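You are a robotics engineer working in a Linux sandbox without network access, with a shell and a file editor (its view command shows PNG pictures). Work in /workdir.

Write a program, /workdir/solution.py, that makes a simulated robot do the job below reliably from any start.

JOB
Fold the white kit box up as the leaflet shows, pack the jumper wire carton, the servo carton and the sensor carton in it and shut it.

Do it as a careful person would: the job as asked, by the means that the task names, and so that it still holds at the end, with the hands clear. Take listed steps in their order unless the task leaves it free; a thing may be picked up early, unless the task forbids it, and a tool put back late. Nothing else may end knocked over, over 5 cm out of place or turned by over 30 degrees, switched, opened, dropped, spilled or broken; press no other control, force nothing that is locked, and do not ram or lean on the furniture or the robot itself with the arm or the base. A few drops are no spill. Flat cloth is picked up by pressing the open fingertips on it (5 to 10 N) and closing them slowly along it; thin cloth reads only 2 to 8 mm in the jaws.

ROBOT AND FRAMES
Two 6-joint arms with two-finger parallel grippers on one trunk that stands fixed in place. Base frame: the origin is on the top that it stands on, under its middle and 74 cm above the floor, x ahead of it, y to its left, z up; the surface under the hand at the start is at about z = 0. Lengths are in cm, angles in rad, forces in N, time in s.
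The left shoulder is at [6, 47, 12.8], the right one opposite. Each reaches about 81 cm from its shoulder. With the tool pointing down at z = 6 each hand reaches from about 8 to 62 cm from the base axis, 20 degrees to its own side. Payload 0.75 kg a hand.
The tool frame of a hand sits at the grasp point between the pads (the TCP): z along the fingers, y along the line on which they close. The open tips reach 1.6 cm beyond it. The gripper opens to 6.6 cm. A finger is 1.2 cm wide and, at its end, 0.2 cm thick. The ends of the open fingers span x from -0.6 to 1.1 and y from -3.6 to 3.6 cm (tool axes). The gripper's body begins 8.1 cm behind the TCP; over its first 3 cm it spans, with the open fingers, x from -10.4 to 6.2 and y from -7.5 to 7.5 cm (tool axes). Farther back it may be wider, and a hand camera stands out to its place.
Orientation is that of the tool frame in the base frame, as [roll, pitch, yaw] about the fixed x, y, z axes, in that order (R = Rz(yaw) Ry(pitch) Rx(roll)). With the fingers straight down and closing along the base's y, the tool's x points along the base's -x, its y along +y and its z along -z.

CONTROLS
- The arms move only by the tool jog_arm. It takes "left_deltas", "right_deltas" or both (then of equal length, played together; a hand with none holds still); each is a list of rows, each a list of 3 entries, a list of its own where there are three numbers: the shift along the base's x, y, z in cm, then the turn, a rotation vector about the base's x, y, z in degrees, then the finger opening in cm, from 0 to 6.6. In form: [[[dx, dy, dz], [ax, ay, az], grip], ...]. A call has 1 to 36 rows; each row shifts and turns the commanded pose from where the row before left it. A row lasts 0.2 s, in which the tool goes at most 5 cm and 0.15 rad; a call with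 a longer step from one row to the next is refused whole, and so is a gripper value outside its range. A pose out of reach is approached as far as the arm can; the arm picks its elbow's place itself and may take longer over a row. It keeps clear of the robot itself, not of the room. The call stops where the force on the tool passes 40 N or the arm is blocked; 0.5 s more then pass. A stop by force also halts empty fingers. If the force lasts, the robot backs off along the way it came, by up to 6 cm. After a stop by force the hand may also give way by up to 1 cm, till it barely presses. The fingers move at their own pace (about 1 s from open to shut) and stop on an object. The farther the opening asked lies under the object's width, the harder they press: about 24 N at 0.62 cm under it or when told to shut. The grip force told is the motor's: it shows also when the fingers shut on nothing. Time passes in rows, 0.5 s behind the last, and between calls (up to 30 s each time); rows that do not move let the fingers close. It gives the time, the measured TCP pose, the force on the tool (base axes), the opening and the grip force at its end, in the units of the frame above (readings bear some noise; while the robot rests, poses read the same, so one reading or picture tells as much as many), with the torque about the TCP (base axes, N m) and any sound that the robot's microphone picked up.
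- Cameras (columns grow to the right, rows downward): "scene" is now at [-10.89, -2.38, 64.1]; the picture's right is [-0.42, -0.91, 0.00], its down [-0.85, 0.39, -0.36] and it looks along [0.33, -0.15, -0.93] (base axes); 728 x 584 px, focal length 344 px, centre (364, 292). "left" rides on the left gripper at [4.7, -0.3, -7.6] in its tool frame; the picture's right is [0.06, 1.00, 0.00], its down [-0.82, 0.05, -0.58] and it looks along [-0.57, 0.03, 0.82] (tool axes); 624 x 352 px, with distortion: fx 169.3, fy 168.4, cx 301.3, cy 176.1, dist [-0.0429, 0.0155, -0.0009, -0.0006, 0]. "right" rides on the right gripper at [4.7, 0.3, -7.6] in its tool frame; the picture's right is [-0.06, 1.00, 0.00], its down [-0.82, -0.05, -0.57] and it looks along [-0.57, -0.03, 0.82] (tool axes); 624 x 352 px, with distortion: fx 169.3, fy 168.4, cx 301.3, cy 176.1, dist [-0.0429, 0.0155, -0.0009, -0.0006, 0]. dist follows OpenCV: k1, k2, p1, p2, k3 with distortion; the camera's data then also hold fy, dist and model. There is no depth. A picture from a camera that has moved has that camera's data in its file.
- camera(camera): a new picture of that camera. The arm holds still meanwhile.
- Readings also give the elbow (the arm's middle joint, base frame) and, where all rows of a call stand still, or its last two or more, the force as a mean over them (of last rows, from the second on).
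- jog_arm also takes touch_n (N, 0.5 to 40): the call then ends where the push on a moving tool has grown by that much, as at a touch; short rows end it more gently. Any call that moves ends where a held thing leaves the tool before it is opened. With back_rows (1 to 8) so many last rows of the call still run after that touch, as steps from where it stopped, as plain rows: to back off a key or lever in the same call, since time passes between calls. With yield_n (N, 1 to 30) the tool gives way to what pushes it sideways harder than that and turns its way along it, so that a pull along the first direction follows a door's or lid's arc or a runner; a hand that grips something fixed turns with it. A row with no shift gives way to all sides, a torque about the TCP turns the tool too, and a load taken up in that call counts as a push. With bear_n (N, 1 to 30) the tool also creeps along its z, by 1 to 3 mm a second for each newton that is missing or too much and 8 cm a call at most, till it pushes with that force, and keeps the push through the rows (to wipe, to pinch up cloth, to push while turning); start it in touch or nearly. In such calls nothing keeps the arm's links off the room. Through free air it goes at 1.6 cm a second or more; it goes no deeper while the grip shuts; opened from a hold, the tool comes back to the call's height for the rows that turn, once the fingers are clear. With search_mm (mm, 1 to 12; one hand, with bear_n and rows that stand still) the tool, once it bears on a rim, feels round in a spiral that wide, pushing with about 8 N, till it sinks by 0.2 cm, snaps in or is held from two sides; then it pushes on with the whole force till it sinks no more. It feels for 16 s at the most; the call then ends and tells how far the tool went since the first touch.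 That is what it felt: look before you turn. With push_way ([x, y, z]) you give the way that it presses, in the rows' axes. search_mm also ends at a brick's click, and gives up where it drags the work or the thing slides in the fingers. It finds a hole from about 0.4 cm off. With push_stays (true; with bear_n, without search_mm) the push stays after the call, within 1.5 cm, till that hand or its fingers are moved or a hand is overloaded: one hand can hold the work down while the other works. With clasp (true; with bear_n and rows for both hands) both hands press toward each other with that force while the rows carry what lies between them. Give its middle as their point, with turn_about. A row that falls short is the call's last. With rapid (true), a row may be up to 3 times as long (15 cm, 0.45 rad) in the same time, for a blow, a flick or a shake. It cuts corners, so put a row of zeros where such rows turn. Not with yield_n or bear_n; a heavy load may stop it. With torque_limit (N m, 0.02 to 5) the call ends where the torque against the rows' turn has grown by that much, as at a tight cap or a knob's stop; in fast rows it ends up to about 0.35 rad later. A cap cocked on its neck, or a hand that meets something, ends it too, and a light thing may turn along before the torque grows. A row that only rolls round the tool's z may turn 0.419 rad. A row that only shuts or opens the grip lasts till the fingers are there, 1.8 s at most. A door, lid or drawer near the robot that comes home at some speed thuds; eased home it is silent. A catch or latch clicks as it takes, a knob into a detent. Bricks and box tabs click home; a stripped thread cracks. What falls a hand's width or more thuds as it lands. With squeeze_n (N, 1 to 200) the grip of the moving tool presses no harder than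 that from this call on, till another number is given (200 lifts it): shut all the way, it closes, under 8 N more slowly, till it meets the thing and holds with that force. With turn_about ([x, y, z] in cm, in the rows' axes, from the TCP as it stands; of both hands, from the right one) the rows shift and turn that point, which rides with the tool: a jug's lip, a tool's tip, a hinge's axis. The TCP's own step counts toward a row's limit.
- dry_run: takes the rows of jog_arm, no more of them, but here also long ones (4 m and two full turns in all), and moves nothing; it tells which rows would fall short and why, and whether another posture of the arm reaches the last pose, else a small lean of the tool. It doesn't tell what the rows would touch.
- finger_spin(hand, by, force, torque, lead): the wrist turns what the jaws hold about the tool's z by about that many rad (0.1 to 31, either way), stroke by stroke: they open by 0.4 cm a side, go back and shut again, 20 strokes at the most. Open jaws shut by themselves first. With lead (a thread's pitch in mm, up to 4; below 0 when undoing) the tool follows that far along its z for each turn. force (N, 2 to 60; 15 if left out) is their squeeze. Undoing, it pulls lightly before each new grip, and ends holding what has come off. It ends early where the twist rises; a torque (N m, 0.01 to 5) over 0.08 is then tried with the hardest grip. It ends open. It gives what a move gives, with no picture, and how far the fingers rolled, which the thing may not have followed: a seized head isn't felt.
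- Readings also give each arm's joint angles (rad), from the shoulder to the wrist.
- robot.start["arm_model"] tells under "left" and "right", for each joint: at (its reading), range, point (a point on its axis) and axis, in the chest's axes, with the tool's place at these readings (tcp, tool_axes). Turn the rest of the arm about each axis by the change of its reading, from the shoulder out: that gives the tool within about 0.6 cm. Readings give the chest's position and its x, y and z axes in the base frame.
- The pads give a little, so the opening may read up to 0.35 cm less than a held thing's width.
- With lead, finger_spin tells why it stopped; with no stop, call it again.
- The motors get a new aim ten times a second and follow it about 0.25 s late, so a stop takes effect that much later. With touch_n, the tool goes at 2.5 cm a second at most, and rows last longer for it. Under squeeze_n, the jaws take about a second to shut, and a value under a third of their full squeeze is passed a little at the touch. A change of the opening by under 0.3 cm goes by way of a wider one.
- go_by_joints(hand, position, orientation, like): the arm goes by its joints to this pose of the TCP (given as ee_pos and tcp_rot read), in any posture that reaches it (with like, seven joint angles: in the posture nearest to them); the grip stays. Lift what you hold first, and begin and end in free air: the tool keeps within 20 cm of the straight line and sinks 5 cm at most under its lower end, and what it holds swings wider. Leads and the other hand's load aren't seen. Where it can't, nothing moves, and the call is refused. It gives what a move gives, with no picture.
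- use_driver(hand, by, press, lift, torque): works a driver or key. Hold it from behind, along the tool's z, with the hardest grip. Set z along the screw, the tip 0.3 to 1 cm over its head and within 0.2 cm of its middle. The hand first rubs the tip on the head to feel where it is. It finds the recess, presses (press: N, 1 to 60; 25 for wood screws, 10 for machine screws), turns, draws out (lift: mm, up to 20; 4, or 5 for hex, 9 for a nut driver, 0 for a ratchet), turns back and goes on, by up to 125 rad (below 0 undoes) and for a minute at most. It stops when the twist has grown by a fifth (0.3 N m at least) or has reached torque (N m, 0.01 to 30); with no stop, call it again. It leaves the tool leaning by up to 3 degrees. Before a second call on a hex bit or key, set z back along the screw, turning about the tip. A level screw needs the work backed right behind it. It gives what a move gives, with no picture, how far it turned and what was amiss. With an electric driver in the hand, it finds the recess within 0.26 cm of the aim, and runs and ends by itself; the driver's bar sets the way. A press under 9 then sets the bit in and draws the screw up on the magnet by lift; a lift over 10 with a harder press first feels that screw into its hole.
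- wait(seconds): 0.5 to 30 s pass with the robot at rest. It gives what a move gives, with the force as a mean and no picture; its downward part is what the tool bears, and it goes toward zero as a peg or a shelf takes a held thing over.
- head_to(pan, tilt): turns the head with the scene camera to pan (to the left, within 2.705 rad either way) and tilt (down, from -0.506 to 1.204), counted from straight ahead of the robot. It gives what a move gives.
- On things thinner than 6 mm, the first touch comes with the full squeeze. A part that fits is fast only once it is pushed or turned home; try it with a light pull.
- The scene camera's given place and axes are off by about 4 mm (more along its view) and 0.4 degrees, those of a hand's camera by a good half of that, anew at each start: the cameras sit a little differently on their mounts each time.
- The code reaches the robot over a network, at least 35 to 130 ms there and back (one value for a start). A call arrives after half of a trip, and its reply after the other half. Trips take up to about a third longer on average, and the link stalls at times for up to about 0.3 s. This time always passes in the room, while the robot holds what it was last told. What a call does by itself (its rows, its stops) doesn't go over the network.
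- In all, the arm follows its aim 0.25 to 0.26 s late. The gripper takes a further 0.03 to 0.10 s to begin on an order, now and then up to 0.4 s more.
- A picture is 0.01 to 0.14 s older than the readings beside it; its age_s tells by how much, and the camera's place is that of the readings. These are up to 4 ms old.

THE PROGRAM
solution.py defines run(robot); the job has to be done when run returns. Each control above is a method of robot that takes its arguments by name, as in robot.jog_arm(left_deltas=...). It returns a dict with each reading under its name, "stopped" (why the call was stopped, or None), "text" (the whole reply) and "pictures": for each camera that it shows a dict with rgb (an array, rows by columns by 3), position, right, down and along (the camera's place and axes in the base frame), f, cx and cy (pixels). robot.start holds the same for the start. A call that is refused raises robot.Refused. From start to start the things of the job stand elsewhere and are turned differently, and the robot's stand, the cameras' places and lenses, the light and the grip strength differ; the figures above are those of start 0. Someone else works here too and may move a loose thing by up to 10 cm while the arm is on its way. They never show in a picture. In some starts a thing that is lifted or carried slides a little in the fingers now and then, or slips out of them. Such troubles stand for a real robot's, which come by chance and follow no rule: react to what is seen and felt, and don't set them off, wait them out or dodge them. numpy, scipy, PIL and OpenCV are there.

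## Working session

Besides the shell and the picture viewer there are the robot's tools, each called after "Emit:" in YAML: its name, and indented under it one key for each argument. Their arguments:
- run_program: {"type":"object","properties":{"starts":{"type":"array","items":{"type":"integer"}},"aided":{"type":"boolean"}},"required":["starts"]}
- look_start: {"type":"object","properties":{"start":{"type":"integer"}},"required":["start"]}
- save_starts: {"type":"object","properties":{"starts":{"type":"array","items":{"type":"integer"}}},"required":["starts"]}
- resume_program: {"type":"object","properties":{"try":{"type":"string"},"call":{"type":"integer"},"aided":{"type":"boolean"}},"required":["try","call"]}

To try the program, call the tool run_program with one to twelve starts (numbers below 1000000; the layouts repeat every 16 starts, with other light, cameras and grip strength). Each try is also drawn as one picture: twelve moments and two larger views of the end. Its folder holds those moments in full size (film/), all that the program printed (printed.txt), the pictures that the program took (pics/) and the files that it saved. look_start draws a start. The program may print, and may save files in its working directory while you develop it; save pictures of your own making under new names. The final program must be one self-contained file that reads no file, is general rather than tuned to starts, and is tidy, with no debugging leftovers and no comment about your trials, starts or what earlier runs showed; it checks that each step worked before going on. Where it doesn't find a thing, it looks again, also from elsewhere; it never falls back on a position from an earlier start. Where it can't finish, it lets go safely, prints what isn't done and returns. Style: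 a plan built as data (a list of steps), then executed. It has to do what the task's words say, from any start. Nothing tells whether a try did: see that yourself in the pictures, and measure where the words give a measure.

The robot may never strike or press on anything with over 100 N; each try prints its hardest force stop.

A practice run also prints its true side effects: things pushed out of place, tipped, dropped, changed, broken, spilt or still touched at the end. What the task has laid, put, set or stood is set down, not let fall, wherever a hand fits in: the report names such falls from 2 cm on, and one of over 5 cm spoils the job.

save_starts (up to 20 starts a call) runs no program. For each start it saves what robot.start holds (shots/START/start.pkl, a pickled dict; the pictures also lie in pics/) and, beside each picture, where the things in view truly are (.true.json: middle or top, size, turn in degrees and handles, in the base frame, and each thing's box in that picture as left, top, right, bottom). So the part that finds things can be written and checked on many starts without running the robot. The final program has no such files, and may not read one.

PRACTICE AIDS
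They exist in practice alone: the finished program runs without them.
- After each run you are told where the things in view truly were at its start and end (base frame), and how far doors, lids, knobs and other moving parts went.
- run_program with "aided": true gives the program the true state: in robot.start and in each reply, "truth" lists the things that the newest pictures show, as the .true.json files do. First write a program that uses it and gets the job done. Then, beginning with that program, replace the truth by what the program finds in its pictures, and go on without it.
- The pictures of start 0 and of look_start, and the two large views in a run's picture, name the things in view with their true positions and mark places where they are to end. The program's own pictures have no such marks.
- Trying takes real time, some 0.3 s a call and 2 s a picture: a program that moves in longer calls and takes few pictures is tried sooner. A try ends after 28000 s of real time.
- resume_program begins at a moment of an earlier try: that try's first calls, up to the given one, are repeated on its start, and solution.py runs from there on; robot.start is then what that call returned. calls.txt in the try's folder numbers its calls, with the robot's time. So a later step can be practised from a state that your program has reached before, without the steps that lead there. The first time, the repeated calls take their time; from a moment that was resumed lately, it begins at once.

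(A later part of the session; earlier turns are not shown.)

```bash
cd /workdir; cat src/28_survey.py src/30_room.py src/40_rig.py src/45_site.py
```

```text
# ---------------------------------------------------------------- the table from above

CELL = 0.5
CORNER = vec(-35, -75, 0)
GROUND = CORNER + CELL * np.stack(np.meshgrid(np.arange(220), np.arange(300), [0], indexing="ij"), -1)[:, :, 0]
WORK = vec(15, 0, 0)  # about the middle of where the hands work
LEAFLET_LEAN, LEAFLET_HEIGHT, THING_HEIGHT = 25, 27, 15


def cells(points):
    """Column and row of points in the map, as OpenCV takes them."""
    return np.round((points - CORNER)[..., 1::-1] / CELL).astype(np.int32)


def painted(outlines, grown=0.0):
    """The map of what lies within so far of any of the outlines."""
    mask = np.zeros(GROUND.shape[:2], np.uint8)
    for outline in outlines:
        cv2.fillPoly(mask, [cells(outline)], 1)
    return depth(mask) > -grown


def depth(mask):
    """How far each cell lies inside the mask; outside it, below zero."""
    inside, outside = (cv2.distanceTransform(part.astype(np.uint8), cv2.DIST_L2, 0) for part in (mask > 0, mask == 0))
    return np.clip(CELL * (inside - outside) - CELL / 2 * np.sign(inside - outside), -99, 99)


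def patches(mask, area):
    """The connected parts of the mask that cover so many cm², largest first."""
    _, labels, stats, _ = cv2.connectedComponentsWithStats(mask.astype(np.uint8))
    sizes = stats[1:, cv2.CC_STAT_AREA] * CELL ** 2
    return [labels == k + 1 for k in np.argsort(-sizes) if sizes[k] >= area]


def hull(points):
    return points[cv2.convexHull(points[:, :2].astype(np.float32), returnPoints=False)[:, 0]]


def cast(view, points):
    """Where on the table the camera sees these points."""
    return view.p + (points - view.p) * view.p[2] / np.maximum(view.p[2] - points[..., 2:], 5)


class Survey:
    """A picture laid flat on the table. Bodies are clouds of points that hide it."""

    def __init__(self, view, bodies):
        self.view = view
        self.seen = view.shows(GROUND) & ~painted([hull(cast(view, body)) for body in bodies], 0.5)
        votes = self.seen * view.card_or_wood(view.colours(view.pixels(GROUND)))
        self.card, self.wood = votes > 0, votes < 0

    def outlines(self, box):
        return [cast(self.view, box.corners(name)) for name in NAMES]

    def find_box(self, box, reach, turns):
        """The place, within reach and turned by one of the turns, where the box's outline parts card from wood."""
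        contrast, best = self.card.astype(np.float32) - self.wood, (-1, None)
        column, row = cells(box.centre)
        near = np.linalg.norm(GROUND - box.centre, axis=2) <= reach
        for yaw in box.yaw + np.array(turns):
            inside = depth(painted(self.outlines(Box(*box.centre[:2], yaw, box.folds))))
            rim = np.pad(np.sign(inside) * (np.abs(inside) < 1.5), 80)[row:row + 161, column:column + 161]
            score = cv2.filter2D(contrast, -1, rim / np.abs(rim).sum(), borderType=cv2.BORDER_CONSTANT) * near
            at = np.unravel_index(np.argmax(score), score.shape)
            if score[at] > best[0]:
                best = (score[at], (*(box.centre + GROUND[at] - GROUND[row, column])[:2], yaw))
        return best

    def table(self):
        wood = depth(self.wood) > 1
        corners = cv2.boxPoints(cv2.minAreaRect(GROUND[patches(depth(wood) > -12, 0)[0] & wood][:, :2].astype(np.float32)))
        return painted([np.c_[corners, np.zeros(4)]], 1.0)

    def heights(self, table, known):
        """How high the things stand that are on the table but not within the known outlines."""
        strange = (depth(table) > 1.5) & self.seen & ~self.wood & ~painted(known, 1.0)
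        strange = depth(depth(strange) > 2) > -2
        height = np.zeros(table.shape)
        for board in patches(strange & self.card, 150)[:1]:
            height = self.leaning_board(GROUND[board])
            strange &= ~painted([hull(GROUND[board])], 2.0)
        return np.maximum(height, THING_HEIGHT * (sum(patches(strange, 25)) > 0))

    def leaning_board(self, points):
        """The heights of the leaflet, which shows at these points and leans away from its foot."""
        def on_foot(away):
            back = points @ away
            return (back < np.percentile(back, 0.3) + 1).sum()

        away = max((turn(Z, a) @ X * np.sign(points[:, 0].mean() - WORK[0]) for a in range(-40, 41)), key=on_foot)
        foot, way = np.percentile(points @ away, 0.3), np.cross(Z, away)
        middle = np.median(points[points @ away < foot + 1] @ way)
        along, back = GROUND @ way - middle, GROUND @ away - foot
        bare = along[(depth(self.wood) > 0.5) & (np.abs(back - 2.5) < 0.5)]
        within = (along > bare[bare < 0].max(initial=-42)) & (along < bare[bare > 0].min(initial=42))
        return within * (back > -0.3) * (back < 20) * np.clip(1.5 + back / math.tan(LEAFLET_LEAN * DEG), 0, LEAFLET_HEIGHT)

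# ---------------------------------------------------------------- room for the hands

FINGER = np.array([[(-0.3, 0, 0.9), (1.0, 0.4, 1.63)], [(-0.7, 0.1, 0), (1.15, 0.9, 0.9)],
                   [(-1.6, 0.15, -2.3), (1.9, 1.9, 0)], [(-2.7, 0.35, -7.6), (3, 2.7, -2.3)]])
BODY = np.array([[(-3, -7.5, -10.1), (3, 7.5, -7.6)], [(3, -2, -9.8), (6.2, 2, -7.3)],
                 [(-10.5, -2.3, -14.8), (-3, 2.3, -9.7)], [(-3.3, -3.7, -22), (3.3, 3.7, -10.1)]])
TRUNK = [(vec(0, 0, z), 5.3) for z in (0, 1.5)] + [(vec(-0.35 * max(0, z - 9), 0, z), 3.2) for z in range(4, 50, 2)]
BASE = np.array([[(-10, -7, 0), (10, 7, 3)], [(-7, -10, 0), (7, 10, 3)], [(-19, -6, 0), (0, 6, 8)],
                 [(-6, -6, 0), (6, 6, 18)]])
ARM = 4.0  # the forearm's radius
BALL = np.array([unit(way) for way in itertools.product((-1, 0, 1), repeat=3) if any(way)])
Solid = namedtuple("Solid", "p R blocks points")


def thinned(points, step=1.5):
    return points[np.unique(np.round(points / step), axis=0, return_index=True)[1]]


def edge_points(blocks, step=2.0):
    """Points along the edges of blocks, each given by its lowest and its highest corner."""
    out = []
    for low, high in blocks:
        grid = np.stack(np.meshgrid(*[np.linspace(a, b, math.ceil((b - a) / step) + 1)
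                                      for a, b in zip(low, high)]), -1).reshape(-1, 3)
        out.append(grid[((grid == low) | (grid == high)).sum(1) >= 2])
    return np.vstack(out)


FINGER_POINTS, BODY_POINTS = np.vstack([edge_points(FINGER[[0, 2]], 9), edge_points(FINGER[3:], 6)]), edge_points(BODY, 3)


def solid(p, R, blocks):
    blocks = np.array(blocks, float)
    return Solid(p, R, blocks, edge_points(blocks) @ R.T + p)


def gripper(pose, fingers=True):
    """The hand as a solid."""
    blocks, points = BODY, BODY_POINTS
    if fingers:
        one, rim = FINGER + pose.grip / 2 * Y, FINGER_POINTS + pose.grip / 2 * Y
        blocks = np.vstack([blocks, one, np.sort(one * (1, -1, 1), 1)])
        points = np.vstack([points, rim, rim * (1, -1, 1)])
    return Solid(pose.p, pose.R, blocks, points @ pose.R.T + pose.p)


def forearm(hand, pose):
    """The middles of balls that fill the forearm."""
    return np.linspace(*posture(hand, pose.p, pose.R)[1:], 10)


def ball(middle, radius):
    return middle + radius * BALL


def robot_bodies(poses):
    """The robot as clouds of points, each filling a convex part."""
    bodies = [np.vstack([ball(*a), ball(*b)]) for a, b in zip(TRUNK, TRUNK[1:])]
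    for hand, pose in poses.items():
        base, _, elbow, wrist = chain(hand, joints(hand, pose.p, pose.R)).points[:4]
        bodies += [edge_points([block], 30) + base * (1, 1, 0) for block in BASE] + [gripper(pose).points]
        bodies += [np.vstack([ball(a, 5), ball(b, 5)]) for a, b in ((base, elbow), (elbow, wrist))]
    return bodies


def distances(thing, points):
    """How far each point lies outside the solid."""
    own = ((points - thing.p) @ thing.R)[:, None]
    out = np.maximum(thing.blocks[:, 0] - own, own - thing.blocks[:, 1])
    return (np.linalg.norm(np.maximum(out, 0), axis=2) + np.minimum(out.max(2), 0)).min(1)


def apart(a, b):
    return min(distances(a, b.points).min(), distances(b, a.points).min())


def between_hands(poses):
    """The room between the two hands and their forearms."""
    a, b = (gripper(poses[hand]) for hand in HANDS)
    arm_a, arm_b = (forearm(hand, poses[hand]) for hand in HANDS)
    return min(apart(a, b), distances(a, arm_b).min() - ARM, distances(b, arm_a).min() - ARM,
               np.linalg.norm(arm_a[:, None] - arm_b, axis=2).min() - 2 * ARM)


def off_things(hand, pose, things):
    own, arm = gripper(pose), forearm(hand, pose)
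    return min([min(apart(own, thing), distances(thing, arm).min() - ARM) for thing in things], default=99.0)


def panel_solids(box):
    """The box's panels that stand above the table, as solids."""
    out = []
    for name, (R, t) in box.frames.items():
        if box.corners(name)[:, 2].max() > 1:
            outline = np.array(PANELS[name].outline)
            out.append(solid(t, R, [[(*outline.min(0), -HALF), (*outline.max(0), HALF)]]))
    return out


def panel_points(box, step=2.0):
    """Points spread over all panels."""
    clouds = []
    for name in NAMES:
        outline = np.array(PANELS[name].outline, np.float32)
        grid = itertools.product(*[np.arange(low, high, step) for low, high in zip(outline.min(0), outline.max(0))])
        inner = [(x, y, 0) for x, y in grid if cv2.pointPolygonTest(outline, (float(x), float(y)), True) > 0.8]
        clouds += [box.corners(name), box.on(name, np.vstack([RIM_AT[RIM_PANEL == NAMES.index(name)][::5], *inner]))]
    return np.vstack(clouds)


class Shifts:
    """Many ways to move something over the table: turns about a centre, each with a shift."""

    def __init__(self, centre, moves):
        self.moves = np.reshape(moves, (-1, 3))
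        self.R = Rotation.from_rotvec(self.moves[:, 2:] * DEG * Z).as_matrix()
        self.t = centre + self.moves * (1, 1, 0) - self.R @ centre

    def of(self, points, which=slice(None)):
        return points @ self.R[which].transpose(0, 2, 1) + self.t[which, None]

    def undone(self, points):
        return (points - self.t[:, None]) @ self.R


STAY = Shifts(np.zeros(3), np.zeros(3))


class Room:
    """How far each place lies from what must not be touched, and from the table's edge."""

    def __init__(self, table, heights):
        self.table, self.floor = depth(table), -depth(heights > 0)
        space = GROUND[::2, ::2, None] + np.outer(np.arange(48), Z)
        self.space = ndimage.distance_transform_edt(space[..., 2] >= heights[::2, ::2, None]) - 0.5
        for middle, radius in TRUNK:
            self.space = np.minimum(self.space, np.linalg.norm(space - middle, axis=3) - radius)
        for hand in HANDS:
            base = solid(shoulder(hand) * (1, 1, 0), np.eye(3), BASE)
            self.space = np.minimum(self.space, distances(base, space.reshape(-1, 3)).reshape(self.space.shape))

    @staticmethod
    def read(field, points):
        where = (points - CORNER)[..., :field.ndim] / (CELL if field.ndim == 2 else 1)
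        return ndimage.map_coordinates(field, np.moveaxis(where, -1, 0), order=1, mode="nearest")

    def for_hand(self, hand, poses, shifts=STAY):
        """The least room round the hand on its way through the poses, for each shift. A joint near its end, or one
        that has to go the long way round, counts as want of room."""
        least = np.full(len(shifts.t), 99.0)
        arms = [posture(hand, shifts.R @ pose.p + shifts.t, shifts.R @ pose.R) for pose in poses]
        for (q, _, _), (before, _, _) in zip(arms, arms[:1] + arms):
            least = np.min([least, 1 + 20 * spare(q), 4 * q[:, 2] - 1.7, 20 * (math.pi - np.abs(q - before).max(1))], 0)
        for pose, (_, elbow, wrist) in zip(poses, arms):
            alive, points = least > 0, gripper(pose).points
            rooms = [least[alive], self.read(self.space, shifts.of(points, alive)).min(1, initial=99),
                     self.read(self.space, np.linspace(wrist[alive], elbow[alive], 8)).min(0) - ARM]
            if points[:, 2].min() < 0.5:
                rooms.append(self.read(self.table, shifts.of(points[points[:, 2] < 0.5], alive)).min(1))
            least[alive] = np.min(rooms, 0)
        return least

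    def for_box(self, box, points, shifts=STAY):
        """The least room round the points of a box, for each shift; it has to rest on the table too."""
        low = points[:, 2] < 1
        rests = [(box.corners("floor"), 2.5), (box.at([(0, 22, 0)]), -1)]
        return np.min([self.read(self.floor, shifts.of(points[low])).min(1),
                       self.read(self.space, shifts.of(points[~low])).min(1, initial=99),
                       *(self.read(self.table, shifts.of(at)).min(1) + grace for at, grace in rests)], 0)

    def evidence(self, view):
        """For each pixel that has the bare table behind it, 1 if it shows card and -1 if it shows the table."""
        ground = view.ground(np.stack(np.meshgrid(*map(np.arange, view.size)), -1))
        bare = (self.read(self.table, ground) > 0.7) & (self.read(self.floor, ground) > 1)
        return view.card_or_wood(view.smooth) * (bare & (np.linalg.norm(ground - view.p, axis=2) < 3 * view.p[2] + 5))


def carton_solid(name, lying):
    size = CARTONS[name].size
    return solid(lying.p, turn(Z, lying.yaw), [[-size / 2 * (1, 1, 0), size / 2 * (1, 1, 2)]])

# ---------------------------------------------------------------- moving the arms

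TIP = vec(0.3, 0, 1.63)  # the middle between the fingertips, in the tool's axes
OPEN = 6.6
STIFFNESS = vec(165, 250, 400, 45, 120, 20) * 100  # N cm for each rad


def tip_of(pose):
    return pose.p + pose.R @ TIP


def between(a, b, share):
    """The pose so far along the way on which the fingertips go straight."""
    R = rotmat(share * rotvec(b.R @ a.R.T)) @ a.R
    return Pose(tip_of(a) + share * (tip_of(b) - tip_of(a)) - R @ TIP, R, b.grip)


def trace(start, poses, step):
    """The path through the poses as one pose for each row."""
    out = []
    for a, b in zip([start] + poses, poses):
        angle = norm(rotvec(b.R @ a.R.T))
        n = max(1, math.ceil(max(norm(tip_of(b) - tip_of(a)) / step, angle / min(0.11, 0.1 * step)) - 0.01))
        out += [between(a, b, (k + 1) / n) for k in range(n)]
    return out


class Arm:
    """One arm's command and readings. Its soft joints trail and sag; that is learned and given in advance."""

    def __init__(self, hand, reading):
        self.hand = hand
        self.read(reading)
        self.aim = Pose(*read_pose(reading, hand), min(OPEN, max(0.0, self.gap)))
        self.way, self.push, self.known = np.zeros(6), np.zeros(3), False
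        # For each joint the trail and the sag for each 40 cm of lever, then the error of the command as kept here.
        self.servo = np.r_[vec(0.2, 0.85, 0.48, 0.2, 0.27, 0.24, 0, -1, -0.3, -0.8, -0.4, 0) * DEG, np.zeros(6)]
        self.P = np.diag(np.r_[vec(0.05, 0.25, 0.1, 0.05, 0.05, 0.05, 0, 0.2, 0.15, 0.3, 0.3, 0) * DEG, np.zeros(6)] ** 2)
        self.lost(0.6, 0.5)

    def read(self, reading):
        self.q = joints(self.hand, *read_pose(reading, self.hand))
        self.gap = float(reading[self.hand + "_finger_gap"])
        self.force = np.array(reading[self.hand + "_ft_force"], float)

    def lost(self, cm, degrees):
        """Notes that the command is known only so well."""
        self.servo[12:], self.P[12:], self.P[:, 12:] = 0, 0, 0
        self.P[12:, 12:] = np.diag(([cm] * 3 + [degrees * DEG] * 3)) ** 2

    def stopped(self):
        """After a stop the command is where the tool was; unless it leans on something, it has sagged since."""
        links = chain(self.hand, self.q)
        sag = self.servo[6:12] * levers(links, links.p)[2] / 40
        sunk = np.sign(sag) * np.maximum(np.abs(sag) - self.servo[:6] / 2, 0) * (self.push[2] > -5)
        self.aim, self.known = Pose(*chain(self.hand, self.q - sunk)[:2], self.aim.grip), False

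    def command(self, q, way, push):
        """The pose to ask for, so that joints which turn this way come to rest at q and the tips push so."""
        links = chain(self.hand, q)
        torque = push @ levers(links, tip_of(links))
        lead = self.servo[:6] * way - self.servo[6:12] * levers(links, links.p)[2] / 40 + torque / STIFFNESS
        return chain(self.hand, q + lead)

    def plan(self, path, errors, push, lead):
        """The commands for a path of true poses, a row each; an empty path lets the joints rest.
        The push and the share of the trail that is given in advance may be lists, spread over the path."""
        if not path:
            if self.push.any() or not self.way.any():
                return [self.aim]
            self.way = np.zeros(6)
            return [Pose(*self.command(self.q, self.way, self.push)[:2], self.aim.grip)]
        self.begun, at, out, pushes, leads = self.q, self.q, [], np.reshape(push, (-1, 3)), np.ravel(lead)
        for k, pose in enumerate(path):
            q = joints(self.hand, pose.p, pose.R) - errors
            self.way = np.clip(self.way + (q - at) / (0.07 * DEG), -1, 1)
            force = pushes[k * len(pushes) // len(path)]
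            force = force + (self.push - force) * max(0, 1 - (k + 1) / min(3, len(path)))
            out.append(Pose(*self.command(q, self.way * leads[k * len(leads) // len(path)], force)[:2], pose.grip))
            at = q
        self.push = force
        return out

    def row(self, pose):
        """The row toward this command, cut to what one row may do."""
        shift, spin = pose.p - self.aim.p, rotvec(pose.R @ self.aim.R.T)
        share = min(1, 4.9 / max(norm(shift), 1e-9), 0.148 / max(norm(spin), 1e-9))
        self.aim = Pose(self.aim.p + share * shift, rotmat(share * spin) @ self.aim.R, pose.grip)
        return [(share * shift).tolist(), (share * spin / DEG).tolist(), float(pose.grip)]

    def learn(self):
        """Corrects trail, sag and command by where a free move came to rest."""
        links = chain(self.hand, self.q)
        lever = levers(links, links.p)
        H = np.c_[np.diag(-self.way), np.diag(lever[2] / 40), np.linalg.inv(np.vstack([lever, links.axes.T]))]
        miss = self.q - joints(self.hand, self.aim.p, self.aim.R) - H @ self.servo
        sure = (np.abs(self.way) > 0.99) & ((self.q - self.begun) * self.way > 0.3 * DEG)
        scatter = np.diag(np.r_[np.zeros(12), [0.11] * 3, [0.2 * DEG] * 3] ** 2)
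        spread = H @ (self.P + scatter) @ H.T + np.diag((0.1 * DEG + np.where(sure, 0, self.servo[:6])) ** 2)
        surprise = miss @ np.linalg.solve(spread, miss)
        self.known &= surprise < 60
        if surprise < 25:
            gain = self.P @ H.T @ np.linalg.inv(spread)
            self.servo += gain @ miss
            self.P -= gain @ H @ self.P
            self.aim = Pose(self.aim.p + self.servo[12:15], rotmat(self.servo[15:]) @ self.aim.R, self.aim.grip)
            self.servo[12:] = 0


class Rig:
    """The robot, moved in true poses and seen through what is believed."""

    load = None  # the carton in the fingers
    clicks = 0  # how many have been heard

    def __init__(self, robot):
        self.robot = robot
        self.arms = {hand: Arm(hand, robot.start) for hand in HANDS}
        self.belief = Belief(robot.start)
        self.reply = robot.start

    @property
    def box(self):
        return self.belief.box

    def call(self, control, **arguments):
        try:
            reply = getattr(self.robot, control)(**arguments)
        except self.robot.Refused as why:
            raise Trouble(f"{control} was refused ({why})") from None
        if "left_ee_pos" in reply:
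            self.reply = reply
            self.clicks += sum(line.count("click") for line in reply["text"].splitlines() if line.startswith("heard"))
            for arm in self.arms.values():
                arm.read(reply)
        return reply

    def pose(self, hand):
        arm = self.arms[hand]
        return Pose(*chain(hand, arm.q + self.belief.errors(hand))[:2], arm.aim.grip)

    def move(self, paths, step=3.0, push=None, lead=1.0, free=True, **options):
        """Takes each hand through its poses, so many cm a row, with the tips pushing as told for that hand."""
        plans = {}
        for hand, arm in self.arms.items():
            path = trace(self.pose(hand), list(paths.get(hand, [])), step)
            if path and min(spare(joints(hand, pose.p, pose.R)) for pose in path) < -0.03:
                raise Trouble(f"the {hand} hand can't reach where it has to go")
            plans[hand] = arm.plan(path, self.belief.errors(hand), (push or {}).get(hand, np.zeros(3)), lead)
        count, first = max(map(len, plans.values())), 0
        while first < count:
            rows, last = {hand: [] for hand in HANDS}, min(count, first + 34)
            for k in range(first, first + 36):
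                wanted = {hand: plan[min(k, last - 1, len(plan) - 1)] for hand, plan in plans.items()}
                if k >= last and all(norm(wanted[h].p - self.arms[h].aim.p) < 1e-3 for h in HANDS):
                    break
                for hand, arm in self.arms.items():
                    rows[hand].append(arm.row(wanted[hand]))
            moving = {hand + "_deltas": rows[hand] for hand in HANDS if hand in paths or np.any(rows[hand][0][0])}
            cut = self.jog(**moving, **options)
            first = min(first + cut - 1, count - 1) if cut else last
        for hand in paths:
            if free and not self.arms[hand].push.any():
                self.arms[hand].learn()

    def jog(self, **arguments):
        """Plays rows. If card that springs out of the fingers cuts them short, gives the number of that row."""
        stopped = self.call("jog_arm", **arguments)["stopped"]
        if not stopped:
            return 0
        for arm in self.arms.values():
            arm.stopped()
        if "left the tool" in stopped and not self.load:
            return int(re.search(r"\d+", stopped).group())
        for arm in self.arms.values():
            arm.way, arm.push = np.zeros(6), np.zeros(3)
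        raise Trouble(f"a move was stopped ({stopped})")

    def anchor(self, hand):
        """Sets the arm's command outright, in free air, so that it is known."""
        arm = self.arms[hand]
        p, R = arm.command(arm.q, np.zeros(6), np.zeros(3))[:2]
        self.call("go_by_joints", hand=hand, position=p.tolist(),
                  orientation=Rotation.from_matrix(R).as_euler("xyz").tolist())
        arm.aim, arm.way, arm.known = Pose(p, R, arm.aim.grip), np.zeros(6), True
        arm.lost(0.04, 0.05)

    def bear(self, hand, extra):
        """Lets a hand that rests on something push by so much more."""
        arm = self.arms[hand]
        links = chain(hand, arm.q)
        q = joints(hand, arm.aim.p, arm.aim.R) + extra @ levers(links, tip_of(links)) / STIFFNESS
        arm.push = arm.push + extra
        self.jog(**{hand + "_deltas": [arm.row(Pose(*chain(hand, q)[:2], arm.aim.grip))]})

    def view(self, camera):
        picture = self.call("camera", camera=camera)["pictures"][camera]
        return self.belief.view(camera, picture, self.arms.get(camera))

# ---------------------------------------------------------------- poses at the box

class Site:
    """Axes at the box: u across it and away from the trunk, v toward the lid, z up from the table. Where the lid
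    lies to the robot's right they are a mirror image, and the hands change roles."""

    def __init__(self, box):
        self.box, self.mirror = box, 1 if math.cos(box.yaw * DEG) > 0 else -1
        self.R = box.R * (self.mirror, 1, 1)
        self.front, self.back = HANDS[::-self.mirror]

    def end(self, hand):
        """Which way along v this hand's shoulder lies."""
        return 1 if hand == self.back else -1

    def name(self, part, s=0):
        return named(part, s * self.mirror) if s else part

    def fold(self, part, s=0):
        return self.box.folds[self.name(part, s)]

    def at(self, point):
        return self.box.centre + self.R @ point

    def own(self, point):
        return (point - self.box.centre) @ self.R

    def on(self, part, s, point):
        """Where a point of the flat blank is now, in these axes."""
        return self.own(self.box.on(self.name(part, s), vec(*point) * (self.mirror, 1, 1)))

    def pose(self, point, axes, grip=0.0, finger=None):
        """The pose that has the middle of the fingertips at the point, or the tip of the finger on that side."""
        tips = point - (grip / 2 * np.sign(axes[:, 1] @ finger) * axes[:, 1] if finger is not None else 0)
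        R = self.R @ axes * (1, self.mirror, 1)
        return Pose(self.at(tips) - R @ TIP, R, grip)


def slant(yaw, lean_u=0.0, lean_v=0.0):
    """A tool's axes, with its camera toward the yaw and its body leaning so far along u and v."""
    return frame(-vec(math.tan(lean_u * DEG), math.tan(lean_v * DEG), 1), turn(Z, yaw - 90) @ X)


def sole(axes):
    """How far the lowest corner of a fingertip lies under its middle."""
    return 0.52 * abs(axes[2, 0]) + 0.2 * abs(axes[2, 1])


def swing(hinge, out, degrees, radius, under=0.0):
    """The point of a panel that has swung up from the table about the hinge; under is taken from its middle plane."""
    c, s = math.cos(degrees * DEG), math.sin(degrees * DEG)
    return hinge + out * (radius * c + under * s) + Z * (radius * s - under * c)
```

```bash
cd /workdir; cat src/50_hands.py src/55_place.py src/58_job.py
```

```text
# ---------------------------------------------------------------- the hands at work

def other(hand):
    return HANDS[hand == HANDS[0]]


def lifted(pose, height, grip=None):
    return Pose(pose.p + height * Z, pose.R, pose.grip if grip is None else grip)


def sweep(hand, a, b):
    """Poses from a to b with the fingertips going straight and the wrist turning as its joints allow."""
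    qa, qb = (joints(hand, pose.p, pose.R) for pose in (a, b))
    n = max(1, math.ceil(max(norm(tip_of(b) - tip_of(a)) / 4, np.abs(qb - qa)[3:].max() / 0.3)))
    axes = [chain(hand, qa + (qb - qa) * (k + 1) / n).R for k in range(n - 1)] + [b.R]
    return [Pose(tip - R @ TIP, R, b.grip) for tip, R in zip(np.linspace(tip_of(a), tip_of(b), n + 1)[1:], axes)]


def carried(pose, old, new):
    """The pose that stands to the new box as the given one does to the old."""
    return Pose(new.at(old.own(pose.p)), new.R @ old.R.T @ pose.R, pose.grip)


def parked(hand, grip=OPEN):
    return Pose(vec(22, -45 * SIDE[hand], 25), slant(180), grip)


class Hands(Rig):
    """The robot's hands, kept clear of each other and of what stands on the table."""

    def __init__(self, robot):
        super().__init__(robot)
        self.room, self.cartons = Room(np.ones(GROUND.shape[:2], bool), np.zeros(GROUND.shape[:2])), {}

    @property
    def site(self):
        return Site(self.box)

    def fingertip(self, hand, way=None):
        """Where the fingertips are at the box: their middle, or the tip of the finger on that side."""
        pose, site = self.pose(hand), self.site
        across = pose.R[:, 1] * (0 if way is None else np.sign(pose.R[:, 1] @ site.R @ way))
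        return site.own(tip_of(pose) + self.arms[hand].gap / 2 * across)

    def clearance(self, hand, pose, things=()):
        return min(between_hands({hand: pose, other(hand): self.pose(other(hand))}), off_things(hand, pose, things),
                   self.room.for_hand(hand, [pose])[0], 1.2 + gripper(pose).points[:, 2].min())

    def travel(self, hand, goal):
        """Takes a free hand to a pose, by the shortest of several ways that leaves it room."""
        def room(pose):
            return min(self.clearance(hand, pose._replace(grip=grip), things) for grip in {now.grip, goal.grip})

        now, things = self.pose(hand), panel_solids(self.box) + [carton_solid(*one) for one in self.cartons.items()]
        need = min(2.0, room(now) - 0.3, room(goal) - 0.3)
        if self.clearance(hand, goal) < -0.2:
            self.rooms("goal", hand, [goal])  # DEV
            raise Trouble(f"the {hand} hand has no room where it has to go")
        ways = []
        for height, back in itertools.product((0, 9, 13, 18, 26), (0 * X, 8 * SIDE[hand] * Y, 16 * SIDE[hand] * Y, -9 * X)):
            ends = [lifted(pose, max(0, height - tip_of(pose)[2])) for pose in (now, goal)]
            middle = [pose._replace(p=pose.p - back) for pose in ends if back.any()]
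            stops = [now, ends[0], *middle, ends[1], goal]
            ways.append([pose for a, b in zip(stops, stops[1:]) if norm(a.p - b.p) > 0.01 for pose in sweep(hand, a, b)] + [goal])
        best = (-99, None)
        for way in sorted(ways, key=lambda way: len(trace(now, way, 4))):
            least = 99
            for pose in trace(now, way, 2):
                least = min(least, room(pose))
                if least <= best[0]:
                    break
            else:
                best = (least, way)
                if least >= need:
                    break
        if best[0] < min(need, 0.4):
            self.rooms("way", hand, trace(now, best[1], 2))  # DEV
            raise Trouble(f"the {hand} hand has no free way")
        self.move({hand: best[1]}, step=4)
        if not self.arms[hand].known:
            self.anchor(hand)
            self.move({hand: [goal]})

    def stroke(self, hand, *path, step=1.0, push=None, lead=1.0, **options):
        """Moves a hand that touches the work."""
        if min(self.clearance(hand, pose) for pose in path) < min(-0.2, self.clearance(hand, self.pose(hand)) - 0.2):
            self.rooms("work", hand, path)  # DEV
            raise Trouble(f"the {hand} hand has no room for its work")
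        self.move({hand: path}, step, {hand: push} if push is not None else None, lead, free=False, **options)

    def assume(self, shape, doubt=4):
        for name, angle in shape.items():
            self.belief.expect(name, angle, doubt if angle else 1)

    def look(self, camera, shapes=(), view=None, slide=0.25):
        """Refines what is believed from a picture. The box may have slid, and may have taken one of the shapes."""
        view = view or self.view(camera)
        votes = self.room.evidence(view)
        if len(shapes) > 1:
            covers = [view.cover(self.box.folded(shape)) for shape in shapes]
            scores = np.array([votes[cover].sum() for cover in covers])
            leads = (scores - scores[0]) / [np.abs(votes[cover ^ covers[0]]).sum() + 150 for cover in covers]
            self.say("   leads", leads)  # DEV
            self.assume(shapes[max(np.flatnonzero(leads > 0.25), key=lambda k: scores[k], default=0)], 5)
        vague = {name: (angle, doubt) for name, angle in self.box.folds.items() if (doubt := self.belief.doubt(name)) > 7}
        self.belief.loosen({"x": slide, "y": slide, "yaw": 3.5 * slide})
        if vague:
            self.belief.see(camera, view, self.arms.get(camera))
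        for name, (angle, doubt) in reversed(vague.items()):
            offsets = np.arange(-14, 15) * doubt / 5
            scores = [votes[view.cover(self.box.folded({name: angle + off}))].sum() - abs(off) / 2 for off in offsets]
            self.belief.expect(name, angle + offsets[np.argmax(scores)], 4)
        self.sighted(self.belief.see(camera, view, self.arms.get(camera)), votes)  # DEV
        self.belief.see(camera, view, self.arms.get(camera))  # REAL

    def hover(self, hand, pose, height):
        """Takes a hand above a pose at the box and looks; gives that pose as it then seems."""
        box = self.box
        self.travel(hand, lifted(pose, height))
        self.look(hand)
        return carried(pose, box, self.box)

    def press(self, hand, pose, brace=None, force=18):
        """Sets the fingertips down on a pose at the box and leaves them pressing, and bracing it that way."""
        self.stroke(hand, *[self.hover(hand, pose, 2.5)] * 3, push=(8 - force) * Z)
        for _ in range(2):
            missing = force - self.arms[hand].force[2]
            if abs(missing) > 2.5:
                self.bear(hand, -np.clip(missing, -10, 10) * Z)
        if brace is not None:
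            self.bear(hand, 4 * self.site.R @ brace)

    def pinch(self, hand, pose):
        """Shuts the fingers on card at a pose at the box."""
        pose = self.hover(hand, pose, 4)
        self.stroke(hand, pose, *[pose._replace(grip=0)] * 5)
        self.show("pinched", hand)  # DEV
        if not self.has_card(hand):
            raise Trouble("the fingers have missed the card")

    def has_card(self, hand):
        return 0.07 < self.arms[hand].gap < 1.5

    def strain(self):
        return max(norm(arm.force) for arm in self.arms.values())

    def lift(self, hand, height=3.0):
        self.stroke(hand, lifted(self.pose(hand), height))

    def park(self, hand):
        if norm(self.pose(hand).p - parked(hand).p) > 3:
            self.travel(hand, parked(hand, self.arms[hand].aim.grip))

    def back_off(self, hand):
        """Lets go of what the hand holds or presses on, and draws it back along its fingers."""
        pose = self.pose(hand)
        if tip_of(pose)[2] < 16 and self.arms[hand].gap > 0.07:
            pose = pose._replace(grip=min(OPEN, self.arms[hand].gap + 1.5))
        if tip_of(pose)[2] < 16:
            self.move({hand: [pose] * 3 + [pose._replace(p=pose.p - 3 * pose.R[:, 2] + 1.5 * Z)]}, 1.0, free=False)

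# ---------------------------------------------------------------- where to put the box for a step

AMPLE = 2.5  # more room than this is of no use


class Way:
    """One way to do a part of a step: each hand's telling poses, what it is worth at best, and its settings."""

    def __init__(self, poses, worth=AMPLE, **settings):
        self.poses, self.worth = poses, worth
        self.__dict__.update(settings)


def rooms_of(ways, room, shifts):
    """The room that each way leaves, for each shift of the box."""
    known = {}
    for way in ways:
        for hand, poses in way.poses.items():
            if id(poses) not in known:
                known[id(poses)] = room.for_hand(hand, poses, shifts)
    return np.array([np.min([known[id(poses)] for poses in way.poses.values()], 0).clip(max=AMPLE) + way.worth - AMPLE
                     for way in ways])


class Need:
    """The room that a step takes at the box."""

    def __init__(self, step, job):
        site = job.site
        self.step, self.box, self.parts = step, site.box, step.parts(job)
        self.points = thinned(np.vstack([panel_points(site.box.folded(folds)) for folds in [{}] + step.shapes(site)]))

    def room(self, room, shifts=STAY):
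        return np.min([room.for_box(self.box, self.points, shifts)]
                      + [rooms_of(ways, room, shifts).max(0) for ways in self.parts], 0)

    def ways(self, room, shifts=STAY):
        """The best way for each part, at one place."""
        return [ways[np.argmax(rooms_of(ways, room, shifts))] for ways in self.parts]

    def ground(self, ways=None):
        """The points near the table that the box and the hands pass."""
        poses = [pose for way in ways or [ways[0] for ways in self.parts] for poses in way.poses.values() for pose in poses]
        points = np.vstack([self.points] + [gripper(pose).points for pose in poses])
        return points[points[:, 2] < 3.5]


def gaps(points, shifts, name, lying):
    """How far a carton lies from the points, for each shift of them."""
    length, width, _ = CARTONS[name].size
    spine = lying.p + np.outer((-0.5, 0, 0.5), turn(Z, lying.yaw) @ X) * (length - width + 1)
    return spatial.cKDTree(points[:, :2]).query(shifts.undone(spine)[..., :2])[0].min(1) - width / 2 - 0.5


def crowding(points, shifts, cartons):
    """How many cartons lie among the points, for each shift of them."""
    return sum(gaps(points, shifts, *carton) < 1.5 for carton in cartons.items())


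class Places:
    """The places to which the box can be taken, as a grid round where it is, with the cheapest route to each."""

    def __init__(self, site, room, cartons):
        self.site, self.room, self.cartons, box = site, room, cartons, site.box
        here = vec(*box.centre[:2], (box.yaw + 90) % 180 - 90)
        axes = [step * np.arange(min(0, math.ceil((low - at) / step)), max(0, (high - at) // step) + 1)
                for at, (low, high, step) in zip(here, ((0, 38, 2), (-28, 28, 2), (-45, 45, 7)))]
        grid = np.stack(np.meshgrid(*axes, indexing="ij"), -1)
        self.shifts = Shifts(box.centre, grid)
        self.here, self.skew = np.argmin(np.abs(self.shifts.moves).sum(1)), np.abs(self.shifts.moves[:, 2] + here[2])
        self.points, self.carriers = thinned(panel_points(box)), carriers(site)
        self.link(np.arange(len(self.skew)).reshape(grid.shape[:3]))

    def link(self, index):
        """Finds the routes in a graph with a layer for each way to hold the box, and a first one for none."""
        free = self.room.for_box(self.site.box, self.points, self.shifts)
        toll = 1 + 12 * np.maximum(0, 2 - free) + 3 * crowding(self.points, self.shifts, self.cartons)
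        passable, count, edges = free > min(0.5, free[self.here] - 0.2), index.size, []
        padded = np.pad(index, 1, constant_values=-1)
        for layer, (way, room) in enumerate(zip(self.carriers, rooms_of(self.carriers, self.room, self.shifts)), 1):
            held = np.append(passable & (room > 0.8), False)
            nodes = np.flatnonzero(held)
            edges += [(nodes, nodes + layer * count, np.full(len(nodes), way.cost)),
                      (nodes + layer * count, nodes, np.ones(len(nodes)))]
            for step in itertools.product((-1, 0, 1), repeat=3):
                if any(step) and (way.turns or not step[2]):
                    ends = np.roll(padded, step, (0, 1, 2))[1:-1, 1:-1, 1:-1].ravel()[nodes]
                    a, b = nodes[held[ends]], ends[held[ends]]
                    edges.append((a + layer * count, b + layer * count, 2 * norm(step) * (toll[b] + AMPLE - room[b])))
        a, b, cost = (np.concatenate(column) for column in zip(*edges))
        graph = sparse.csr_matrix((cost, (a, b)), shape=(count * (len(self.carriers) + 1),) * 2)
        cost, self.before = sparse.csgraph.dijkstra(graph, indices=self.here, return_predecessors=True)
        self.cost = cost[:count]

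    def best(self, needs):
        """The cheapest pair of a step's need and a place for it, as cost, need and place's number."""
        order, best = np.argsort(self.cost)[:np.isfinite(self.cost).sum()], (np.inf,)
        for batch in np.split(order, range(1, len(order), 400)):
            shifts = Shifts(self.site.box.centre, self.shifts.moves[batch])
            for need in needs:
                if self.cost[batch[0]] < best[0]:
                    room = need.room(self.room, shifts)
                    cost = (self.cost[batch] + 20 * (AMPLE - room) + 150 * np.maximum(0, 1.2 - room)
                            + 0.6 * self.skew[batch] + 25 * crowding(need.ground(), shifts, self.cartons))
                    best = min(best, (cost.min(), need, batch[np.argmin(cost)]), key=lambda option: option[0])
        return best

    def route(self, place):
        """The legs to a place: each a way to hold the box and the moves that it passes."""
        nodes, count = [place], len(self.cost)
        while nodes[0] != self.here:
            nodes.insert(0, self.before[nodes[0]])
        return [(self.carriers[layer - 1], self.shifts.moves[np.array(list(run)) % count])
                for layer, run in itertools.groupby(nodes, lambda node: node // count) if layer]


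def pressing(site, hand, u, v, lean=32, lean_u=0):
    """The pose in which a hand's shut fingertips rest on flat card, as it leans toward its own end of the box."""
    end = site.end(hand)
    axes = slant(90 * end, lean_u, lean * end)
    return site.pose(vec(u, v, 2 * HALF + sole(axes)), axes)


def carriers(site):
    """The ways to take hold of the box: to pinch a wall that stands, or to press on the card and drag it."""
    def pinch(hand, point, yaw):
        return Way({hand: [site.pose(point, slant(yaw), 3.0)]}, turns=True, pinched=True, cost=20)

    def drag(spots, cost):
        poses = {hand: [pressing(site, hand, *spot)] for hand, spot in spots.items()}
        return Way(poses, turns=len(spots) > 1, pinched=False, cost=cost)

    ways = [drag({site.back: (0, 18, 16)}, 45)]
    if site.fold("front") > 80:
        return ways + [pinch(site.front, vec(0, -8.3, 2.8), yaw) for yaw in (0, 180)]
    for s, hand in itertools.product((1, -1), HANDS):
        if site.fold("side", s) > 70:
            ways += [pinch(hand, vec(9.15 * s, 0, 3), yaw) for yaw in (90, -90)]
    return ways + [drag({site.back: (2, 4, 16)}, 35), drag({site.front: (2, 3, 25)}, 35),
                   drag({site.back: (2, 22, 20), site.front: (2, -5, 32)}, 35),
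                   drag({site.back: (2, 20, 20), site.front: (4, -17, 32)}, 40)]

# ---------------------------------------------------------------- looking about, moving the box and the cartons

HEAD = [(0, 1.2), (0.35, 1.1), (-0.35, 1.1), (0, 0.95)]  # pan and tilt, the usual one first
CARRY = 6.8  # how high a carton is lifted
LEANS = (0, 22, -22)  # of a hand that takes a carton


def grasp(lying, flip, lean, grip):
    """The pose that has the fingers on a carton's long sides."""
    axes = turn(Z, lying.yaw + flip) @ slant(0, lean)
    return Pose(lying.p + 0.7 * Z - axes @ TIP, axes, grip)


class Job(Hands):
    """What all steps share."""

    def __init__(self, robot):
        super().__init__(robot)
        self.head, self.packed = None, {}

    def surveys(self):
        """Views of the table from the head with the hands out of the way: the usual one, then others."""
        for hand in HANDS:
            self.park(hand)
        for aim in HEAD:
            if aim != self.head:
                self.call("head_to", pan=aim[0], tilt=aim[1])
                self.head = aim
            yield Survey(self.view("scene"), robot_bodies({hand: self.pose(hand) for hand in HANDS}))

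    def begin(self):
        """Finds the blank, the table and what stands on it, and learns from the blank how the hands are off."""
        for hand in HANDS:
            self.anchor(hand)
        self.move({hand: sweep(hand, self.pose(hand), parked(hand)) for hand in HANDS}, 4)
        survey = self.find_box(Box(*WORK), 99, range(0, 360, 3))
        self.find_cartons(survey.view, CARTONS)
        known = survey.outlines(self.box) + [hull(cast(survey.view, carton_solid(*one).points)) for one in self.cartons.items()]
        table = survey.table()
        self.room = Room(table, survey.heights(table, known))
        self.belief.see("scene", survey.view)
        for hand in HANDS:
            self.calibrate(hand)

    def calibrate(self, hand):
        site = self.site
        end = site.end(hand)
        for height, yaw, u in ((18, 180, 4), (11, 90 * end, 11), (8, 180 - 45 * end, -3)):
            poses = [site.pose(vec(u + du, v * end, height), slant(yaw, 0, 15 * end), OPEN)
                     for v in (9, 15, 21, 27, 33) for du in (0, -6, 6, 12)]
            pose = next((pose for pose in poses if self.clearance(hand, pose) > 1.8), None)
            if pose:
                self.travel(hand, pose)
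                self.look(hand, slide=0)
        self.park(hand)

    def find_box(self, box, reach=14, turns=range(-36, 37, 3)):
        """Looks for the box round where it was, then everywhere. Gives the survey that shows it."""
        for survey in self.surveys():
            score, (x, y, yaw) = survey.find_box(box, reach, turns)
            self.say(f"   find {score:.2f} {x:.1f} {y:.1f} {yaw:.0f}")  # DEV
            if score > 0.22:
                if norm(vec(x, y, 0) - self.box.centre) > 1.3 or abs(yaw - self.box.yaw) > 3.5:
                    for key, value, doubt in (("x", x, 0.7), ("y", y, 0.7), ("yaw", yaw, 2)):
                        self.belief.expect(key, value, doubt)
                return survey
            reach = 99
        raise Trouble("the box can't be found")

    def find_cartons(self, view, names):
        for name in names:
            lying = find_carton(view, name)
            if lying:
                inside = np.abs(self.box.own(lying.p)).max() < 8
                (self.packed if inside else self.cartons)[name] = lying
                (self.cartons if inside else self.packed).pop(name, None)

    def seek(self, name):
        """Looks about for a carton whose place isn't known."""
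        views = (survey.view for survey in self.surveys())
        while name not in self.cartons:
            view = next(views, None)
            if not view:
                raise Trouble(f"the {name} can't be found")
            self.find_cartons(view, [name])

    def locate(self, shapes=()):
        """Finds the box and the cartons anew. The box may have taken one of the shapes."""
        view = self.find_box(self.box).view
        self.look("scene", [{}, *shapes], view, 0.5)
        self.find_cartons(view, CARTONS)
        self.show("located")  # DEV

    def make_room(self, steps):
        """Brings the box to where one of the steps can be done. Gives that step and the ways to do its parts."""
        for _ in range(14):
            places = Places(self.site, self.room, self.cartons)
            _, need, place = places.best([Need(step, self) for step in steps])
            legs, there = places.route(place), Shifts(self.box.centre, places.shifts.moves[place])
            self.say(f"plan {need.step} room {need.room(self.room, there)[0]:.1f} move {there.moves[0]} legs {[len(m) for _, m in legs]}")  # DEV
            if need.room(self.room, there)[0] < 0.3:
                raise Trouble(f"there is no room for {need.step}")
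            ways = need.ways(self.room, there)
            passed = Shifts(self.box.centre, np.vstack([moves for _, moves in legs] + [there.moves]))
            taken = np.vstack([*passed.of(places.points), there.of(need.ground(ways))[0]])
            in_the_way = [name for name, lying in self.cartons.items() if gaps(taken, STAY, name, lying)[0] < 1.2]
            if in_the_way:
                self.put_aside(in_the_way[0], taken)
            elif legs:
                self.carry_box(*legs[0])
            else:
                return need.step, ways
            self.locate()
        raise Trouble("the box won't go where it should")

    def carry_box(self, way, moves):
        """Takes hold of the box and leads it through the moves."""
        box = self.box
        for hand, (pose,) in way.poses.items():
            if way.pinched:
                self.pinch(hand, pose)
            else:
                self.press(hand, carried(pose, box, self.box), force=15)
        places = [Box(*(vec(*box.centre[:2], box.yaw) + move)) for move in moves[1:]]
        paths = {hand: [carried(pose, box, place)._replace(grip=0) for place in places] for hand, (pose,) in way.poses.items()}
        drag = moves[-1] - moves[max(0, len(moves) - 3)]
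        pushes = {hand: self.arms[hand].push + 3 * vec(*drag[:2], 0) / (norm(drag[:2]) + 0.1) for hand in paths}
        self.move(paths, 1.0, None if way.pinched else pushes, free=False)
        self.show("carried", *paths)  # DEV
        for key, value in zip(("x", "y", "yaw"), (*places[-1].centre[:2], places[-1].yaw)):
            self.belief.expect(key, value, 3 if key == "yaw" else 1)
        for hand, path in paths.items():
            last = path[-1]._replace(grip=3) if way.pinched else self.pose(hand)
            self.stroke(hand, *[last] * 3 * way.pinched, lifted(last, 4))

    def grasps(self, name):
        """The ways to take a carton where it lies: hand, flip and lean, with the room that they leave."""
        lying = self.cartons[name]
        things = panel_solids(self.box) + [carton_solid(*one) for one in self.cartons.items() if one[0] != name]
        for hand, flip, lean in itertools.product(HANDS, (0, 180), LEANS):
            poses = [lifted(grasp(lying, flip, lean, OPEN), height) for height in (0, CARRY)]
            room = min(AMPLE, 1 + self.room.for_hand(hand, poses)[0], 1.5 + off_things(hand, poses[0], things))
            if room > 0.8:
                yield hand, flip, lean, room - abs(lean) / 60

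    def put_aside(self, name, taken):
        """Takes a carton to a free spot, far out of the way of the taken points."""
        lying, site, options = self.cartons[name], self.site, []
        spots = GROUND[::6, ::6].reshape(-1, 3)
        others = [carton_solid(*one).points for one in self.cartons.items() if one[0] != name]
        free = np.min([Room.read(self.room.table, spots), Room.read(self.room.space, spots + Z),
                       *(spatial.cKDTree(points[:, :2]).query(spots[:, :2])[0] - 1 for points in [taken] + others)], 0)
        spots = spots[free > CARTONS[name].size[0] / 2 + 3]
        shifts = Shifts(lying.p, [(*(spot - lying.p)[:2], angle) for spot in spots for angle in (0, 45, -45, 90, -90)])
        out = np.repeat(np.minimum(-site.mirror * spots[:, 1] - 0.1 * np.abs(spots[:, 0] - 22), 42), 5)
        for hand, flip, lean, room in self.grasps(name):
            rooms = self.room.for_hand(hand, [lifted(grasp(lying, flip, lean, OPEN), z) for z in (0, CARRY)], shifts)
            worth = 20 * np.minimum(rooms, 2) + 20 * room + out - np.abs(shifts.moves[:, 2]) / 45 - 999 * (rooms < 1)
            options += [(worth[k], hand, flip, lean, k) for k in np.argsort(-worth)[:1] if worth[k] > -500]
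        if not options:
            raise Trouble(f"the {name} can't be put out of the way")
        _, hand, flip, lean, k = max(options)
        goal = Lying(lying.p + shifts.moves[k] * (1, 1, 0), lying.yaw + shifts.moves[k, 2])
        self.say("   aside", name, hand, flip, lean, goal)  # DEV
        self.pick(hand, name, flip, lean)
        self.travel(hand, lifted(grasp(goal, flip, lean, 0), CARRY))
        self.set_down(hand, grasp(goal, flip, lean, OPEN))
        self.cartons[name] = goal

    def pick(self, hand, name, flip, lean):
        lying, width = self.cartons[name], CARTONS[name].size[1]
        self.travel(hand, lifted(grasp(lying, flip, lean, OPEN), 6))
        near = find_carton(self.view(hand), name)
        self.say("   near", near, self.things.get(name, {}).get("centre"), self.things.get(name, {}).get("yaw"))  # DEV
        if not near or norm(near.p - lying.p) > 3:
            raise Trouble(f"the {name} isn't where it was")
        lying = near._replace(yaw=lying.yaw + (near.yaw - lying.yaw + 90) % 180 - 90)
        self.stroke(hand, *[lifted(grasp(lying, flip, lean, OPEN), z) for z in (3, 0)], *[grasp(lying, flip, lean, 0)] * 4, step=1.5)
        self.show("gripped", hand)  # DEV
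        if abs(self.arms[hand].gap - width + 0.1) > 0.6:
            raise Trouble(f"the fingers have missed the {name}")
        self.load = name
        del self.cartons[name]
        self.stroke(hand, lifted(grasp(lying, flip, lean, 0), CARRY), step=2)

    def set_down(self, hand, pose):
        """Lowers the carton in the fingers to the pose, and opens them as that has it."""
        if abs(self.arms[hand].gap - CARTONS[self.load].size[1] + 0.1) > 0.6:
            raise Trouble(f"the {self.load} has slipped out")
        self.stroke(hand, *[lifted(pose, z, 0) for z in (5, 0, 0)], step=1.5, push=-2 * Z)
        self.show("down", hand)  # DEV
        self.load = None
        self.stroke(hand, pose, pose, pose, lifted(pose, CARRY), step=2)

    def scoop(self, hand, edge, pushes, out, axes):
        """Lifts a flat panel so that it stays ajar: a fingertip on the table presses against its edge, till the card
        gives way a little, and takes it along the given places of the edge, pushing as told at each."""
        def pose(point):
            return self.site.pose(point + (sole(axes) - HALF) * Z, axes, OPEN, out)

        def sunk():
            return (self.fingertip(hand, out) - edge[0]) @ out

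        self.hover(hand, pose(edge[0] + 0.55 * out), 2)
        self.stroke(hand, *[pose(edge[0] + 0.55 * out)] * 2, step=0.7, push=-3 * Z)
        down = self.pose(hand)
        self.say("   touch", self.fingertip(hand, out) - edge[0])  # DEV
        self.belief.touch(self.arms[hand], (self.site.at(self.fingertip(hand, out)) - down.p) @ down.R, sole(axes) - 0.05)
        way = self.site.R @ out
        self.stroke(hand, *[pose(edge[0] - 0.1 * out)] * 3, push=-8 * way - 1.5 * Z)
        for _ in range(3):
            if sunk() < -0.2 or self.strain() > 33:
                break
            self.bear(hand, -3.5 * way)
        self.show(f"pressed {_}", hand, other(hand), finger=out)  # DEV
        self.stroke(hand, *[pose(point + sunk() * out) for point in edge[1:]], push=pushes @ self.site.R.T, step=1.2)
        self.stroke(hand, pose(edge[-1] + 1.3 * unit(edge[-1] - edge[0] + 6 * out)), step=0.7)
        self.belief.loosen({"x": 0.3, "y": 0.3, "yaw": 1})

    def clear_hands(self):
        """Lets go with both hands, the one that works before the one that holds."""
        self.load = None
        for hand in sorted(HANDS, key=lambda hand: -self.arms[hand].push[2]):
            self.back_off(hand)
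```

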